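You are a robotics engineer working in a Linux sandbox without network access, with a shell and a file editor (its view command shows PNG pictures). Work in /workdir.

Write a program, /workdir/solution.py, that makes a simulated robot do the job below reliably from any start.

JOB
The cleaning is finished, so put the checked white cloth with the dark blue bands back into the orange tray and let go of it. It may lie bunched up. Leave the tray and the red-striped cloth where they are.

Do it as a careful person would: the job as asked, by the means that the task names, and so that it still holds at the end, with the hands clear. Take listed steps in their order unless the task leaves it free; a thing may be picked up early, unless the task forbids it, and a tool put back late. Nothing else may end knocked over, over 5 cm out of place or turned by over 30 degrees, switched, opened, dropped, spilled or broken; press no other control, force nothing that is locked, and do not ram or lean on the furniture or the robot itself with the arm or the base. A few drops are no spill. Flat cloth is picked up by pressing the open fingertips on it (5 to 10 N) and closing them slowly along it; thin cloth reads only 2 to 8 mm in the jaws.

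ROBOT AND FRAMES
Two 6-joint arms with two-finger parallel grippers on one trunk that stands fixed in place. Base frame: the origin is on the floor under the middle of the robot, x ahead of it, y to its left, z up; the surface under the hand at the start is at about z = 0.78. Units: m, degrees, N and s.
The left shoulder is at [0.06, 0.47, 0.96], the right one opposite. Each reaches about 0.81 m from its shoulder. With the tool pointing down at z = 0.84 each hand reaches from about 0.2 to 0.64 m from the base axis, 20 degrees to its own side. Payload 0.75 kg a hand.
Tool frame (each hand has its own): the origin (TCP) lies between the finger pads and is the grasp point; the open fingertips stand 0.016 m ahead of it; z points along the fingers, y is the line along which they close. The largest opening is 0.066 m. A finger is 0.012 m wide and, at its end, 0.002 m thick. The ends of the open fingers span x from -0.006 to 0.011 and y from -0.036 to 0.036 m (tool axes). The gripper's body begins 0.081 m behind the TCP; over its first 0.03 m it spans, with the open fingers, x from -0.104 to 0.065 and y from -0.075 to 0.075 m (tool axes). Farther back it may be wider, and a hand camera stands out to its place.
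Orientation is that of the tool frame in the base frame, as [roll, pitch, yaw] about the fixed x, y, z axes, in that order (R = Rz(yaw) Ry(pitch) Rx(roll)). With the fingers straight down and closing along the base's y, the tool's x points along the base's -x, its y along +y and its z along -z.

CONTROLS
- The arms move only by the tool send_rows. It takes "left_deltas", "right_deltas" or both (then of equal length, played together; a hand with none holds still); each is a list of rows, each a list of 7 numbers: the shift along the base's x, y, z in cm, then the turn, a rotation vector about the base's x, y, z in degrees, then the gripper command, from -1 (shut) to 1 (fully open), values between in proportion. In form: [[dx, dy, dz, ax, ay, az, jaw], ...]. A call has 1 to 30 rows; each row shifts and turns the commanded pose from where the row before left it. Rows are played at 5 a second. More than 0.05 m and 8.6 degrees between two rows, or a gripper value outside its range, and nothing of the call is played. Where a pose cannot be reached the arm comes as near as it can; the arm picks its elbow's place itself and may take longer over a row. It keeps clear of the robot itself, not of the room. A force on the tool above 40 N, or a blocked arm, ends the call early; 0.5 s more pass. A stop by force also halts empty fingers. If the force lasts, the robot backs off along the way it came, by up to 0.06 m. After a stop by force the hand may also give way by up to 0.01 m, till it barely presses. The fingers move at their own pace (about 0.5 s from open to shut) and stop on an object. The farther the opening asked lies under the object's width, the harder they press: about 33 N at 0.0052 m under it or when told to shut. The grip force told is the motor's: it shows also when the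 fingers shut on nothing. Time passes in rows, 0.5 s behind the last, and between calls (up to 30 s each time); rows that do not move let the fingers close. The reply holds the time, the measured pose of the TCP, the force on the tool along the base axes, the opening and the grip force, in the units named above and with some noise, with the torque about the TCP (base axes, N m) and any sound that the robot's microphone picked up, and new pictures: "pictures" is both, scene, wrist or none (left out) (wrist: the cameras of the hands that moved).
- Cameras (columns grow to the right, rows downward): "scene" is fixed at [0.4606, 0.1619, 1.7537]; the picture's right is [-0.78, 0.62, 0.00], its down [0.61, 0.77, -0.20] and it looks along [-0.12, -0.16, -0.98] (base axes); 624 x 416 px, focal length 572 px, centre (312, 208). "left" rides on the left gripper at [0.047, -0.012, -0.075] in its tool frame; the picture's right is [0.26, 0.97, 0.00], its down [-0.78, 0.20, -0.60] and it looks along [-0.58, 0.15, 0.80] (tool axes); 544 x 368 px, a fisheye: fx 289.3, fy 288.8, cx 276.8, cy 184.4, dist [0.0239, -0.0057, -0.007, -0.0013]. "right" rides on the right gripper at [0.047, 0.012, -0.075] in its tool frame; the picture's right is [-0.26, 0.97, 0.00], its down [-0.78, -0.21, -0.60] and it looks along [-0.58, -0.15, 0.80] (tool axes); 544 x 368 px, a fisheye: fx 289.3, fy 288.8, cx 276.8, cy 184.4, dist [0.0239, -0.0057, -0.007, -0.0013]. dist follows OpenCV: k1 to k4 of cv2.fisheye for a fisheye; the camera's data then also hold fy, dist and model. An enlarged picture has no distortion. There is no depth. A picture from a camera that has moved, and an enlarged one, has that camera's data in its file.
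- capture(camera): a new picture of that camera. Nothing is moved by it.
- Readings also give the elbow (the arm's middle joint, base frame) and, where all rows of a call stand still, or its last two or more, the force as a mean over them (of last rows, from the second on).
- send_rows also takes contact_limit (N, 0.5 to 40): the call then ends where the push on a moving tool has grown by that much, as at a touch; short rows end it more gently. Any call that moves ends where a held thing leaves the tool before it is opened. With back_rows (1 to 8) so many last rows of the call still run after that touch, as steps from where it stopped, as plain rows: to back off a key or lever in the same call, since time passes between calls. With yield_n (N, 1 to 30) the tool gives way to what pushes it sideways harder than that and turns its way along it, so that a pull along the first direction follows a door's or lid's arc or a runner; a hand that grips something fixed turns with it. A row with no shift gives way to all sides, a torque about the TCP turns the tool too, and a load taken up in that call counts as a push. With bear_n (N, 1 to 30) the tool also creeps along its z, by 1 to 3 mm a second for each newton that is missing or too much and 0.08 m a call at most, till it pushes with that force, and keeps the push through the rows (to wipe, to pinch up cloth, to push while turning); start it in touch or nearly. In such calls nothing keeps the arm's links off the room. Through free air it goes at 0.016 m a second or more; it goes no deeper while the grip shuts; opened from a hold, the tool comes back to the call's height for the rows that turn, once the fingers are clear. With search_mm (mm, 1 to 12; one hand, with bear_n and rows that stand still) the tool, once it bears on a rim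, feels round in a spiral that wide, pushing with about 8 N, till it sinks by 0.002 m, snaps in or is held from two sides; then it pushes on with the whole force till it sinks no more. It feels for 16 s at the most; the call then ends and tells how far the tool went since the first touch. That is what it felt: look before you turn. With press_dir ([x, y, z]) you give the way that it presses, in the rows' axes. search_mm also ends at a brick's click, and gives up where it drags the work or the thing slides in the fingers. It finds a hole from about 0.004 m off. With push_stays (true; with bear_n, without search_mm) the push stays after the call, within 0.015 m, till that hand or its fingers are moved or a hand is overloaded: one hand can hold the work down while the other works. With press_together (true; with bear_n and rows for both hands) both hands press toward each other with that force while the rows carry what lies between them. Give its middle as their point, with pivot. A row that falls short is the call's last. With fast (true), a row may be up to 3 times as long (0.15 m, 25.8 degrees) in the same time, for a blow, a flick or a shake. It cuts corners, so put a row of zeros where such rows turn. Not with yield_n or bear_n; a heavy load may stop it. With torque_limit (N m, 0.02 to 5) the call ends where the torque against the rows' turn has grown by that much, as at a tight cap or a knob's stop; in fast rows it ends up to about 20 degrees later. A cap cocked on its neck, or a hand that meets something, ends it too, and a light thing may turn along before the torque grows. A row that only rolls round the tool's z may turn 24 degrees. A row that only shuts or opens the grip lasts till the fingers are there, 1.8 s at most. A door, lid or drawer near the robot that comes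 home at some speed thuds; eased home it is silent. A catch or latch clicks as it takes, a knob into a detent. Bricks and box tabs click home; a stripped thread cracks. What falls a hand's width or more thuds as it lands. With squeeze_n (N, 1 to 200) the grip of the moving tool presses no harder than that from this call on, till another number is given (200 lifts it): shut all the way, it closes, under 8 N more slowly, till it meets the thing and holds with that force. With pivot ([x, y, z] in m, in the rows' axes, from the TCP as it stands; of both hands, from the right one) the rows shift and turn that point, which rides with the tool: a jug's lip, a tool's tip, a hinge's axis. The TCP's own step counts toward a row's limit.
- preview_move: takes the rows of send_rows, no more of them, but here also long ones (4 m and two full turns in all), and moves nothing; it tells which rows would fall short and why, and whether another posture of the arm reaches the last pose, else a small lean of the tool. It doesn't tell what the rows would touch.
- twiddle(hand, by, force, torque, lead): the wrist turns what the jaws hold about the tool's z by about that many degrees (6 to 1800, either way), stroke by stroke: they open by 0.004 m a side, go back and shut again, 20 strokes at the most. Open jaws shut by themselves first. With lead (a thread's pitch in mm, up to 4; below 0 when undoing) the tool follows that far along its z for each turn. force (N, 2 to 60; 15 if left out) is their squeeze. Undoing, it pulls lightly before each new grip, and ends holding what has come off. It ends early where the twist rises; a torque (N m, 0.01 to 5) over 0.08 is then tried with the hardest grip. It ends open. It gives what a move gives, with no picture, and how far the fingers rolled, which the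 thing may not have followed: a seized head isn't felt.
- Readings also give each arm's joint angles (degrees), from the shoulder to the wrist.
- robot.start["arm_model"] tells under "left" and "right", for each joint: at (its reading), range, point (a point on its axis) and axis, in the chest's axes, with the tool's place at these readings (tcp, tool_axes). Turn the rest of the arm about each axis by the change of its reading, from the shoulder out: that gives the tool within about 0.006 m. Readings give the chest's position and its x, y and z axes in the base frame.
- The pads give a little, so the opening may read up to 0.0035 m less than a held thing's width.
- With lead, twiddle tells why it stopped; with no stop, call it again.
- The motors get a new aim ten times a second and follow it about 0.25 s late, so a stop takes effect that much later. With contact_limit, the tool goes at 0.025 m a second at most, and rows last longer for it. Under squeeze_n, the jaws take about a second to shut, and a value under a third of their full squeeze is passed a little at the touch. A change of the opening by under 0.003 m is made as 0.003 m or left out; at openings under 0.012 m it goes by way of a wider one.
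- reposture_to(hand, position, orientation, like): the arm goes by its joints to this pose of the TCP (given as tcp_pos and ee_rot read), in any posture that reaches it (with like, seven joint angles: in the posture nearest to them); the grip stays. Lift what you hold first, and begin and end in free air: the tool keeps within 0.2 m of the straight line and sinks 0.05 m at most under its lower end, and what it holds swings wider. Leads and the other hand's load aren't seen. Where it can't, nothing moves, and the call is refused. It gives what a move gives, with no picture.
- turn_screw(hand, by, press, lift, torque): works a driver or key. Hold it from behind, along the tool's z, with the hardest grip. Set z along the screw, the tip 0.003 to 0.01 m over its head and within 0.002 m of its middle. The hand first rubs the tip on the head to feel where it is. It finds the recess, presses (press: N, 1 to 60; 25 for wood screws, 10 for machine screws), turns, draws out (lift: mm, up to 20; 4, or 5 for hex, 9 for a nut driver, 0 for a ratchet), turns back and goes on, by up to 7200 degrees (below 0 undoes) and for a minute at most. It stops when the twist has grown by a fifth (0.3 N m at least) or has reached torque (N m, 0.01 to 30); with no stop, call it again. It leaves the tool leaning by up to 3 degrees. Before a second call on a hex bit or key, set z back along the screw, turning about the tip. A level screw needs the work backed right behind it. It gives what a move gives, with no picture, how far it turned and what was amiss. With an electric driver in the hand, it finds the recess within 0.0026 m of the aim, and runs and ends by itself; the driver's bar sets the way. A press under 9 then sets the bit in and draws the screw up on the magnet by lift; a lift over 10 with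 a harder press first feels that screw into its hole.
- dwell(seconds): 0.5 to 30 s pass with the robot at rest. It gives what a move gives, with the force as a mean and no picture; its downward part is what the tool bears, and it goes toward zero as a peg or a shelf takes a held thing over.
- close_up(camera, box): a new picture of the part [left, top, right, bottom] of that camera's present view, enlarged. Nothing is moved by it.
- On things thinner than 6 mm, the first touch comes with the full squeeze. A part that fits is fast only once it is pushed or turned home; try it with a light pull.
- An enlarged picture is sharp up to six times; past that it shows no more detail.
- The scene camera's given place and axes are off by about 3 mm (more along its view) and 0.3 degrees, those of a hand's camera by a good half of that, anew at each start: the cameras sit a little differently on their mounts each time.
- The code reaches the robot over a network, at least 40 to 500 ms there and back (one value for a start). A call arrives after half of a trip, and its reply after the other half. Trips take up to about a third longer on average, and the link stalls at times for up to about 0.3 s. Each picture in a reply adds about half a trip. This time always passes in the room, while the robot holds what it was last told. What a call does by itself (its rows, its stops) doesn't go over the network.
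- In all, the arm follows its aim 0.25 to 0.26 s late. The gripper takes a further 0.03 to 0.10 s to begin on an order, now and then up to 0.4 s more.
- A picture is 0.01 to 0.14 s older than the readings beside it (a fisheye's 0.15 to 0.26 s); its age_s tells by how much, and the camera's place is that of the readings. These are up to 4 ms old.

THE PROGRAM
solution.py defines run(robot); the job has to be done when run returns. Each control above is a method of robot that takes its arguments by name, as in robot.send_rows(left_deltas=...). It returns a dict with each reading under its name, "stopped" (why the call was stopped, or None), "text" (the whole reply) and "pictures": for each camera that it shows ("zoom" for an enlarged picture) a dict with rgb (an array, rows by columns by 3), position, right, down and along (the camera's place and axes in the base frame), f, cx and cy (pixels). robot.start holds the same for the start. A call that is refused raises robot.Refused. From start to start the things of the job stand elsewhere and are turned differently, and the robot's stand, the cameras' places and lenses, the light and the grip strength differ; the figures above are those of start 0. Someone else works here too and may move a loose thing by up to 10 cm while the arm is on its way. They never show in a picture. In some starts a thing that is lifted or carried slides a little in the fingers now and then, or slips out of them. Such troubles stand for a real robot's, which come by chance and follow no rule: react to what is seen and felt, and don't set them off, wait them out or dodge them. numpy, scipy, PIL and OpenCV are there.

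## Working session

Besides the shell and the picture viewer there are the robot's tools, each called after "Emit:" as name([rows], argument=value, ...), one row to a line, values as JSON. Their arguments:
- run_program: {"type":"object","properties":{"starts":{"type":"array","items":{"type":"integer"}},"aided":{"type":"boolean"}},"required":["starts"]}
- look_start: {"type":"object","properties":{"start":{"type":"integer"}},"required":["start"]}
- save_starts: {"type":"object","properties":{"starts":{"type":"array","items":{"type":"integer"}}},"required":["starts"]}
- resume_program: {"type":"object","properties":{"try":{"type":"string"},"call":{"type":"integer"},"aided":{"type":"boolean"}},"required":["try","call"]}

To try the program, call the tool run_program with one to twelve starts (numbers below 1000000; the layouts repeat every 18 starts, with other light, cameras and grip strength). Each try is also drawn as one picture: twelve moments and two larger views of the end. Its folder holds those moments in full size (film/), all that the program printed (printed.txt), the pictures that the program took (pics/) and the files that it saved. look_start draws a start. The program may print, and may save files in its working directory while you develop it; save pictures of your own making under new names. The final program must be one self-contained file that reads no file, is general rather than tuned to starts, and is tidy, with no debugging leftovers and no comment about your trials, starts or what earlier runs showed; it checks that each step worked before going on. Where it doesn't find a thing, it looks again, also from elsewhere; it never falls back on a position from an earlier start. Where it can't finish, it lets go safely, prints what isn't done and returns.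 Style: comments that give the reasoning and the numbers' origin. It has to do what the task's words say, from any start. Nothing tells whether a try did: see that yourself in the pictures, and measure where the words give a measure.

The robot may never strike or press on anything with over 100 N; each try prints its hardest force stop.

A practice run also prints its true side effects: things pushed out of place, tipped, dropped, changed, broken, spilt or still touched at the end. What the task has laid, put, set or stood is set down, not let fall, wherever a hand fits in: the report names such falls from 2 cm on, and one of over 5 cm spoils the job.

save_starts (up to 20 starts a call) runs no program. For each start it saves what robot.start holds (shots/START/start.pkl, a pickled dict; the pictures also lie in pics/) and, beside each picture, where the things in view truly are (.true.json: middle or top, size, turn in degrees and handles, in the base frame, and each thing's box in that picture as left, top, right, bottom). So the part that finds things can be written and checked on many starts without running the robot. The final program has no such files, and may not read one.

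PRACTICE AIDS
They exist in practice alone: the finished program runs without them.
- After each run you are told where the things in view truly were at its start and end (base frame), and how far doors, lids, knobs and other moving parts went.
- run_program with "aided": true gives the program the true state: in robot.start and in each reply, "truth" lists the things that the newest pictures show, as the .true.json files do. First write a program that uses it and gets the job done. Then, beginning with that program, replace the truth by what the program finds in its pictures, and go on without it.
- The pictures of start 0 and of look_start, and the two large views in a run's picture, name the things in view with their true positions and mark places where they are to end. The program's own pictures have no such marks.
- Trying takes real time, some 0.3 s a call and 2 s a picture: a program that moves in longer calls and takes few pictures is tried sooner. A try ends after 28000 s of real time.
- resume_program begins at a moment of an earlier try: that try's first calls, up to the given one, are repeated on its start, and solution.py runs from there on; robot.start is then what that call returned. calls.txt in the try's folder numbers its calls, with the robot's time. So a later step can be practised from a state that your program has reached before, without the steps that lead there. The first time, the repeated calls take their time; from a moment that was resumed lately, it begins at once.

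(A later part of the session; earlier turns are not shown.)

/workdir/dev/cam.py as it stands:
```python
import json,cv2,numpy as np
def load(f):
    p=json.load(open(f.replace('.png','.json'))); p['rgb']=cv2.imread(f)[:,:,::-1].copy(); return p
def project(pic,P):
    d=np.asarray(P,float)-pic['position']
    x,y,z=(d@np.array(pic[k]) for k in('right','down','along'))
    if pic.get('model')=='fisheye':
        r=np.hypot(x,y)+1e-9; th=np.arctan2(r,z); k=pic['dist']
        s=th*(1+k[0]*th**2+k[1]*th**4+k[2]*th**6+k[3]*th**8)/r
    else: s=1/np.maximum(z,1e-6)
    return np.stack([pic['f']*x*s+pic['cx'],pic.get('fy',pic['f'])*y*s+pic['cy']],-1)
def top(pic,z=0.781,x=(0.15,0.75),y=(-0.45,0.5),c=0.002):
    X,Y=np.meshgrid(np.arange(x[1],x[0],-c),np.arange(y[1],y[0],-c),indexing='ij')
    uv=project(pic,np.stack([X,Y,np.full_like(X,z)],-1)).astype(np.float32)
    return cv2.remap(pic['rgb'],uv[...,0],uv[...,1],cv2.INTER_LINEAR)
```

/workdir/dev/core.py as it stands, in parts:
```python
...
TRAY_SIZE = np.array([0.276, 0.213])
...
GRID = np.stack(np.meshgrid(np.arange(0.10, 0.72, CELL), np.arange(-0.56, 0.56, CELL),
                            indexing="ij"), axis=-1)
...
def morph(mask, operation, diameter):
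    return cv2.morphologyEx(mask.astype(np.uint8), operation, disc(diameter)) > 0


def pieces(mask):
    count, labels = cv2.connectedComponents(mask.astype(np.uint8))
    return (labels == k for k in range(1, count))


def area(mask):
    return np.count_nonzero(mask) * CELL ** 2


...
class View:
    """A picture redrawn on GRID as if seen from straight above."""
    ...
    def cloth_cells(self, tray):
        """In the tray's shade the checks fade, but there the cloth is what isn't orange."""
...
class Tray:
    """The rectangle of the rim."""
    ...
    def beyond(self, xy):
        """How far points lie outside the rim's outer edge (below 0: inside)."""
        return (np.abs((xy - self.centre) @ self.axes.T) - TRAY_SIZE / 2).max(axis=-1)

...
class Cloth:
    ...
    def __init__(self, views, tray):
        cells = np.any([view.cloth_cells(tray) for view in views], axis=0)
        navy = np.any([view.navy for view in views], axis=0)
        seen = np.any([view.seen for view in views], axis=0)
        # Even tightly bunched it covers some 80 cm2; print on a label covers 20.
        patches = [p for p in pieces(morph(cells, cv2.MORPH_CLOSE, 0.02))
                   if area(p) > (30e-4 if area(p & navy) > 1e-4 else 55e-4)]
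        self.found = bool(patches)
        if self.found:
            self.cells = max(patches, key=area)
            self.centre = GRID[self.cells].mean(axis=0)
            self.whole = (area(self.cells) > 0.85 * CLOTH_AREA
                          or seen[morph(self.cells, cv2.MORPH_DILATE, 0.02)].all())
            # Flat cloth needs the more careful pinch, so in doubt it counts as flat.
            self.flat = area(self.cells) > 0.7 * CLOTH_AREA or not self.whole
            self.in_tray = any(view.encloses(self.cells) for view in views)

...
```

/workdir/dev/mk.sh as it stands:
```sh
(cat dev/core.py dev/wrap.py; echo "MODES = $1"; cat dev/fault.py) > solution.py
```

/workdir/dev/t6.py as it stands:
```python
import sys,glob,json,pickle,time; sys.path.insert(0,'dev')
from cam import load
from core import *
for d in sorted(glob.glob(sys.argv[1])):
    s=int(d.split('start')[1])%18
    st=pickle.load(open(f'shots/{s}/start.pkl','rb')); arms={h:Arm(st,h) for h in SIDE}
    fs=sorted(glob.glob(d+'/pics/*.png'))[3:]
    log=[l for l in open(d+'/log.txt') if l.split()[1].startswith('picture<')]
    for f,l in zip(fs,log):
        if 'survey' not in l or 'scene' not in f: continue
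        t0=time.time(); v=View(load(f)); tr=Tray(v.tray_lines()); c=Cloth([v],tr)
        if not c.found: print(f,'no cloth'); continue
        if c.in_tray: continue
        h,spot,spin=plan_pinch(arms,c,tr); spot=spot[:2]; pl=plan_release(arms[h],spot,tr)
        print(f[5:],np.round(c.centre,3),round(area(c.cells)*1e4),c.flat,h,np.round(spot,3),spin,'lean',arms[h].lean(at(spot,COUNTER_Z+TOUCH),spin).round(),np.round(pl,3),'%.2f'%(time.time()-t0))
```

View /workdir/dev/s.png

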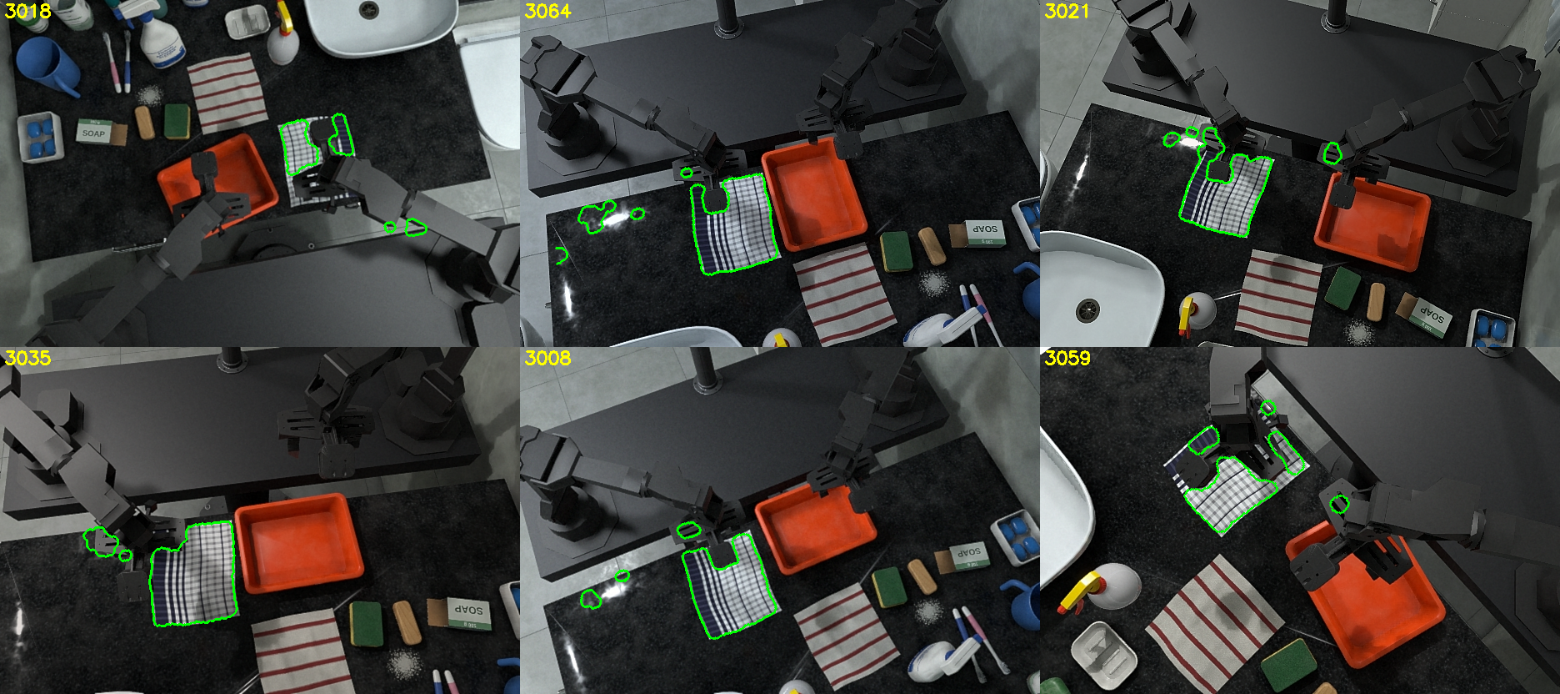

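```bash
cd /workdir; cat > dev/t12.py <<'E'
import sys,glob,json,pickle; sys.path.insert(0,'dev')
from cam import load
from core import *
def truth(s):
    T=json.load(open(f'shots/{s%18}/pics/000_scene.true.json'))['things']
    t=[t for t in T if t['name']=='orange tray'][0]; c=[t for t in T if t['name']=='checked cloth'][0]
    a=np.radians(t['yaw']); ax=np.array([[np.cos(a),np.sin(a)],[-np.sin(a),np.cos(a)]])
    P=np.array(t['centre'][:2])+np.array([[i,j] for i in(-.5,.5) for j in(-.5,.5)])*TRAY_SIZE@ax
    return Tray(np.stack([P,P],1)),c
def desc(v,p): return (round(area(p)*1e4),round(area(p&v.navy)*1e4,1),round(area(p&v.marks)*1e4),np.round(GRID[p].mean(0),2).tolist())
F=[];H=[]
for f in sorted(glob.glob('shots/*/start.pkl')):
    s=int(f.split('/')[1]); v=View(pickle.load(open(f,'rb'))['pictures']['scene']); tr,c=truth(s)
    for p in pieces(morph(v.pattern,cv2.MORPH_CLOSE,0.02)):
        m=GRID[p].mean(0)
        if np.abs(m-c['centre'][:2]).max()>0.15: F.append((*desc(v,p),s,'start'))
for d in sorted(glob.glob('runs/01[2-9]*')+glob.glob('runs/02*')):
    s=int(d.split('start')[1]); v=View(load(sorted(glob.glob(d+'/pics/*scene.png'))[-1])); tr,c=truth(s)
    for p in pieces(morph(v.cloth_cells(tr),cv2.MORPH_CLOSE,0.02)):
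        (H if tr.beyond(GRID[p].mean(0))<0 else F).append((*desc(v,p),s,'end'))
print('false, largest (area, navy, marks)'); [print(x) for x in sorted(F)[-10:]]
print('false, most navy'); [print(x) for x in sorted(F,key=lambda x:x[1])[-4:]]
print('heaps, smallest',len(H)); [print(x) for x in sorted(H)[:6]]
print('heaps, least navy'); [print(x) for x in sorted(H,key=lambda x:x[1])[:6]]
E
python3 dev/t12.py
```

```text
false, largest (area, navy, marks)
(22, np.float64(0.0), 10, [0.19, -0.21], 3008, 'start')
(23, np.float64(0.0), 8, [0.28, -0.51], 3081, 'start')
(24, np.float64(0.0), 11, [0.19, 0.1], 3021, 'start')
(24, np.float64(0.0), 11, [0.25, -0.35], 4, 'start')
(25, np.float64(0.0), 11, [0.21, -0.28], 2, 'start')
(26, np.float64(0.0), 10, [0.26, -0.48], 2018, 'end')
(28, np.float64(0.0), 13, [0.23, -0.27], 4, 'start')
(30, np.float64(0.0), 10, [0.65, 0.29], 3066, 'end')
(47, np.float64(0.0), 17, [0.27, -0.45], 3064, 'start')
(54, np.float64(0.0), 18, [0.27, -0.37], 3035, 'start')
false, most navy
(7, np.float64(0.0), 3, [0.29, -0.24], 2028, 'end')
(14, np.float64(0.0), 7, [0.24, -0.28], 2033, 'end')
(9, np.float64(0.0), 4, [0.56, 0.55], 3066, 'end')
(30, np.float64(0.0), 10, [0.65, 0.29], 3066, 'end')
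heaps, smallest 52
(80, np.float64(3.6), 26, [0.33, 0.25], 3182, 'end')
(86, np.float64(1.8), 26, [0.37, 0.19], 2022, 'end')
(91, np.float64(4.2), 32, [0.35, 0.15], 2019, 'end')
(91, np.float64(8.5), 39, [0.36, 0.13], 1804, 'end')
(93, np.float64(1.6), 22, [0.37, 0.12], 1810, 'end')
(93, np.float64(7.4), 33, [0.35, 0.27], 1005, 'end')
heaps, least navy
(93, np.float64(1.6), 22, [0.37, 0.12], 1810, 'end')
(86, np.float64(1.8), 26, [0.37, 0.19], 2022, 'end')
(108, np.float64(2.8), 43, [0.35, 0.14], 1806, 'end')
(120, np.float64(2.9), 41, [0.32, 0.21], 1007, 'end')
(94, np.float64(3.1), 28, [0.34, 0.22], 2030, 'end')
(80, np.float64(3.6), 26, [0.33, 0.25], 3182, 'end')
```

```bash
cd /workdir; python3 - <<'E'
p='dev/core.py'; s=open(p).read()
def rep(a,b,n=1):
    global s
    assert s.count(a)==n,(s.count(a),a)
    s=s.replace(a,b)
rep('''        # Even tightly bunched it covers some 80 cm2; print on a label covers 20.
        patches = [p for p in pieces(morph(cells, cv2.MORPH_CLOSE, 0.02))
                   if area(p) > (30e-4 if area(p & navy) > 1e-4 else 55e-4)]
        self.found = bool(patches)
        if self.found:
            self.cells = max(patches, key=area)
''','''        # Even tightly bunched it covers some 80 cm2 and shows some of its bands.
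        # Print on a label covers 20; the fringe of a glare up to 55, but has no navy.
        patches = list(pieces(morph(cells, cv2.MORPH_CLOSE, 0.02)))
        patches = ([p for p in patches if area(p) > 30e-4 and area(p & navy) > 1e-4]
                   or [p for p in patches if area(p) > 65e-4])
        self.found = bool(patches)
        if self.found:
            self.cells = max(patches, key=area)
''')
open(p,'w').write(s)
E
python3 dev/t6.py 'runs/012*' > dev/plan_after.txt 2>&1; diff <(awk '{$NF="";print}' dev/plan_before.txt) <(awk '{$NF="";print}' dev/plan_after.txt) && echo same plans
sh dev/mk.sh "{0:('blind',1),14:('blind',1),3:('shift',2,(0.05,-0.06)),11:('shift','hover',(-0.04,0.07))}"
```

```text
same plans
```

Emit:
run_program(starts=[1836,3074,1839,1847], aided=true)

```text
start 1836: the program ran to its end; ended at 115 s after 63 calls; force stops 0; side effects: none; picture: runs/025_start1836/film.png
truly, at the start (base frame, m): checked cloth middle [0.372, -0.162, 0.781], its own corners [[0.253, -0.057, 0.781], [0.248, -0.256, 0.781], [0.486, -0.262, 0.781], [0.491, -0.063, 0.781]], 100% lying open; tray top [0.331, 0.185, 0.784], turned 75.0 degrees; orange tray middle [0.331, 0.185, 0.809], turned 75.0 degrees; sponge middle [0.55, 0.22, 0.796]; nail brush middle [0.56, 0.31, 0.797], turned 5.0 degrees
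truly, at the end (base frame, m): checked cloth middle [0.329, 0.184, 0.804], its own corners [[0.273, 0.186, 0.786], [0.307, 0.142, 0.788], [0.314, 0.199, 0.785], [0.369, 0.222, 0.785]], 22% lying open; tray top [0.331, 0.185, 0.784], turned 75.0 degrees; empty soap carton middle [0.556, 0.434, 0.797], turned -104.0 degrees; capsule box middle [0.57, 0.605, 0.8], turned -90.0 degrees; nail brush middle [0.56, 0.31, 0.797], turned 5.0 degrees; orange tray middle [0.331, 0.185, 0.809], turned 75.0 degrees; sponge middle [0.55, 0.22, 0.796]; blue bath jug middle [0.73, 0.518, 0.84], turned -150.0 degrees
truly, parts that move: red trigger turns from 0 (shut) to 20 (open) degrees: -0 at the start, -0 to -0 on the way, -0 at the end; left cupboard door turns from 0 (shut) to 100 (open) degrees: 0 at the start, 0 to 0 on the way, 0 at the end; bathroom cleaner trigger turns from 0 (shut) to 20 (open) degrees: -0 at the start, -0 to -0 on the way, -0 at the end; top counter drawer slides from 0 (shut) to 420 (open) mm: 0 at the start, 0 to 0 on the way, 0 at the end
FAULT ('blind', 1)
The cloth or the tray seems to have been moved; looking again.
Done: the checked cloth lies in the orange tray and the hands are clear.

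start 3074: the program ran to its end; ended at 112 s after 62 calls; force stops 0; side effects: none; picture: runs/025_start3074/film.png
truly, at the start (base frame, m): checked cloth middle [0.372, -0.162, 0.781], its own corners [[0.253, -0.057, 0.781], [0.248, -0.256, 0.781], [0.486, -0.262, 0.781], [0.491, -0.063, 0.781]], 100% lying open; tray top [0.339, 0.217, 0.784], turned 1.0 degrees; orange tray middle [0.339, 0.217, 0.809], turned 1.0 degrees; sponge middle [0.55, 0.22, 0.796]; nail brush middle [0.56, 0.31, 0.797], turned 5.0 degrees; yellow spray head middle [0.721, -0.112, 0.88], turned -170.0 degrees; bathroom cleaner trigger middle [0.743, 0.254, 1.005], turned to -0.0 degrees (shut 0.0, open 20.0); red-striped cloth middle [0.615, 0.065, 0.781], its own corners [[0.504, 0.154, 0.782], [0.515, -0.039, 0.782], [0.725, -0.02, 0.781], [0.712, 0.17, 0.782]], 97% lying open; water sprayer middle [0.705, -0.115, 0.851], turned -170.0 degrees; empty soap carton middle [0.556, 0.434, 0.797], turned -104.0 degrees; red trigger middle [0.744, -0.108, 0.924], turned to -0.0 degrees (shut 0.0, open 20.0); bathroom cleaner middle [0.755, 0.22, 0.915], turned -70.0 degrees
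truly, at the end (base frame, m): checked cloth middle [0.321, 0.22, 0.8], its own corners [[0.329, 0.19, 0.785], [0.332, 0.178, 0.785], [0.403, 0.21, 0.785], [0.3, 0.254, 0.786]], 22% lying open; laundry capsule middle [0.541, 0.583, 0.794], turned 4.0 degrees; empty soap carton middle [0.556, 0.434, 0.797], turned -104.0 degrees; laundry capsule middle [0.539, 0.626, 0.794], turned -2.0 degrees; capsule box middle [0.57, 0.605, 0.8], turned -90.0 degrees; laundry capsule middle [0.601, 0.584, 0.794], turned -4.0 degrees; laundry capsule middle [0.6, 0.627, 0.794], turned 3.0 degrees; nail brush middle [0.56, 0.31, 0.797], turned 5.0 degrees; orange tray middle [0.339, 0.217, 0.809], turned 1.0 degrees; sponge middle [0.55, 0.22, 0.796]; blue bath jug middle [0.73, 0.518, 0.84], turned -150.0 degrees
truly, parts that move: bathroom cleaner trigger turns from 0 (shut) to 20 (open) degrees: -0 at the start, -0 to -0 on the way, -0 at the end; red trigger turns from 0 (shut) to 20 (open) degrees: -0 at the start, -0 to -0 on the way, -0 at the end
FAULT ('blind', 1)
The cloth or the tray seems to have been moved; looking again.
Done: the checked cloth lies in the orange tray and the hands are clear.

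start 1839: the program ran to its end; ended at 81 s after 42 calls; force stops 0; side effects: none; picture: runs/025_start1839/film.png
truly, at the start (base frame, m): checked cloth middle [0.372, -0.162, 0.781], its own corners [[0.253, -0.057, 0.781], [0.248, -0.256, 0.781], [0.486, -0.262, 0.781], [0.491, -0.063, 0.781]], 100% lying open; tray top [0.348, 0.14, 0.784], turned 84.0 degrees; orange tray middle [0.348, 0.14, 0.809], turned 84.0 degrees; sponge middle [0.55, 0.22, 0.796]; yellow spray head middle [0.721, -0.112, 0.88], turned -170.0 degrees; nail brush middle [0.56, 0.31, 0.797], turned 5.0 degrees; water sprayer middle [0.705, -0.115, 0.851], turned -170.0 degrees; red-striped cloth middle [0.615, 0.065, 0.781], its own corners [[0.504, 0.154, 0.782], [0.515, -0.039, 0.782], [0.725, -0.02, 0.781], [0.712, 0.17, 0.782]], 97% lying open; bathroom cleaner trigger middle [0.743, 0.254, 1.005], turned to -0.0 degrees (shut 0.0, open 20.0)
truly, at the end (base frame, m): checked cloth middle [0.356, 0.142, 0.801], its own corners [[0.285, 0.134, 0.787], [0.374, 0.1, 0.785], [0.377, 0.175, 0.804], [0.375, 0.166, 0.785]], 29% lying open; tray top [0.348, 0.14, 0.784], turned 84.0 degrees; empty soap carton middle [0.556, 0.434, 0.797], turned -104.0 degrees; laundry capsule middle [0.539, 0.626, 0.794], turned -2.0 degrees; capsule box middle [0.57, 0.605, 0.8], turned -90.0 degrees; nail brush middle [0.56, 0.31, 0.797], turned 5.0 degrees; sponge middle [0.55, 0.22, 0.796]; orange tray middle [0.348, 0.14, 0.809], turned 84.0 degrees
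truly, parts that move: bathroom cleaner trigger turns from 0 (shut) to 20 (open) degrees: -0 at the start, -0 to -0 on the way, -0 at the end; left cupboard door turns from 0 (shut) to 100 (open) degrees: 0 at the start, 0 to 0 on the way, 0 at the end; top counter drawer slides from 0 (shut) to 420 (open) mm: 0 at the start, 0 to 0 on the way, 0 at the end
FAULT ('shift', 2, (0.05, -0.06))
The tray has been moved; finding it again.
Done: the checked cloth lies in the orange tray and the hands are clear.

start 1847: the program ran to its end; ended at 73 s after 38 calls; force stops 0; side effects: none; picture: runs/025_start1847/film.png
truly, at the start (base frame, m): checked cloth middle [0.372, -0.162, 0.781], its own corners [[0.253, -0.057, 0.781], [0.248, -0.256, 0.781], [0.486, -0.262, 0.781], [0.491, -0.063, 0.781]], 100% lying open; tray top [0.346, 0.094, 0.784], turned -88.0 degrees; orange tray middle [0.346, 0.094, 0.809], turned -88.0 degrees; sponge middle [0.55, 0.22, 0.796]; yellow spray head middle [0.721, -0.112, 0.88], turned -170.0 degrees; nail brush middle [0.56, 0.31, 0.797], turned 5.0 degrees; red-striped cloth middle [0.615, 0.065, 0.781], its own corners [[0.504, 0.154, 0.782], [0.515, -0.039, 0.782], [0.725, -0.02, 0.781], [0.712, 0.17, 0.782]], 97% lying open; water sprayer middle [0.705, -0.115, 0.851], turned -170.0 degrees; red trigger middle [0.744, -0.108, 0.924], turned to -0.0 degrees (shut 0.0, open 20.0); bathroom cleaner trigger middle [0.743, 0.254, 1.005], turned to -0.0 degrees (shut 0.0, open 20.0)
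truly, at the end (base frame, m): checked cloth middle [0.328, 0.101, 0.8], its own corners [[0.265, 0.109, 0.785], [0.304, 0.042, 0.788], [0.343, 0.105, 0.786], [0.347, 0.141, 0.788]], 31% lying open; tray top [0.346, 0.094, 0.784], turned -88.0 degrees; laundry capsule middle [0.541, 0.583, 0.794], turned 4.0 degrees; empty soap carton middle [0.556, 0.434, 0.797], turned -104.0 degrees; laundry capsule middle [0.539, 0.626, 0.794], turned -2.0 degrees; capsule box middle [0.57, 0.605, 0.8], turned -90.0 degrees; laundry capsule middle [0.601, 0.584, 0.794], turned -4.0 degrees; nail brush middle [0.56, 0.31, 0.797], turned 5.0 degrees; sponge middle [0.55, 0.22, 0.796]; blue bath jug middle [0.73, 0.518, 0.84], turned -150.0 degrees
truly, parts that move: red trigger turns from 0 (shut) to 20 (open) degrees: -0 at the start, -0 to -0 on the way, -0 at the end; bathroom cleaner trigger turns from 0 (shut) to 20 (open) degrees: -0 at the start, -0 to -0 on the way, -0 at the end; left cupboard door turns from 0 (shut) to 100 (open) degrees: 0 at the start, 0 to 0 on the way, 0 at the end; top counter drawer slides from 0 (shut) to 420 (open) mm: 0 at the start, 0 to 0 on the way, 0 at the end
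FAULT ('shift', 'hover', (-0.04, 0.07))
The cloth or the tray seems to have been moved; looking again.
Done: the checked cloth lies in the orange tray and the hands are clear.
```

```bash
cd /workdir; cp dev/core.py solution.py; grep -c 'MODES\|_Log\|truth\|open(' solution.py; awk 'length>112{print FNR": "length}' solution.py; sed -n '/^class Tray/,/^class Cloth/p' solution.py
```

```text
0
class Tray:
    """The rectangle of the rim."""

    def __init__(self, lines):
        rim, foot = lines[:, 0], lines[:, 1]
        angle = np.radians(cv2.minAreaRect(rim.astype(np.float32))[2]) + np.arange(4) * np.pi / 2
        sides = np.stack([np.cos(angle), np.sin(angle)], axis=1)
        # On a side that faces a low camera, the outermost orange may be the wall
        # under the rim. The rim's edge then lies somewhere between these two.
        outer = (rim @ sides.T).max(axis=0)
        inner = np.minimum(rim @ sides.T, foot @ sides.T + TRAY_WALL).max(axis=0)
        long_first = np.roll(np.arange(4), int((outer + inner) @ [1, -1, 1, -1] < 0))
        sides, outer, inner = sides[long_first], outer[long_first], inner[long_first]
        edges = np.clip(np.tile(TRAY_SIZE, 2) - np.roll(outer, 2), inner, outer)
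        self.axes = sides[:2]
        self.centre = edges @ sides / 2
        # Too small means partly hidden. Views from the hands are off by up to
        # 0.02 m, so several together may make it a little too large.
        excess = edges[:2] + edges[2:] - TRAY_SIZE
        self.whole = bool(np.all((excess > -0.015) & (excess < 0.04)))

    def beyond(self, xy):
        """How far points lie outside the rim's outer edge (below 0: inside)."""
        return (np.abs((xy - self.centre) @ self.axes.T) - TRAY_SIZE / 2).max(axis=-1)

    def agrees_with(self, lines):
        """False if lines of sight to orange miss this tray, rim to foot: it has been moved."""
        gaps = [self.beyond((1 - s) * lines[:, 0] + s * lines[:, 1]) + s * TRAY_WALL for s in (0, 0.5, 1)]
        return area(np.min(gaps, axis=0) > 0.012) < 8e-4


class Cloth:
```

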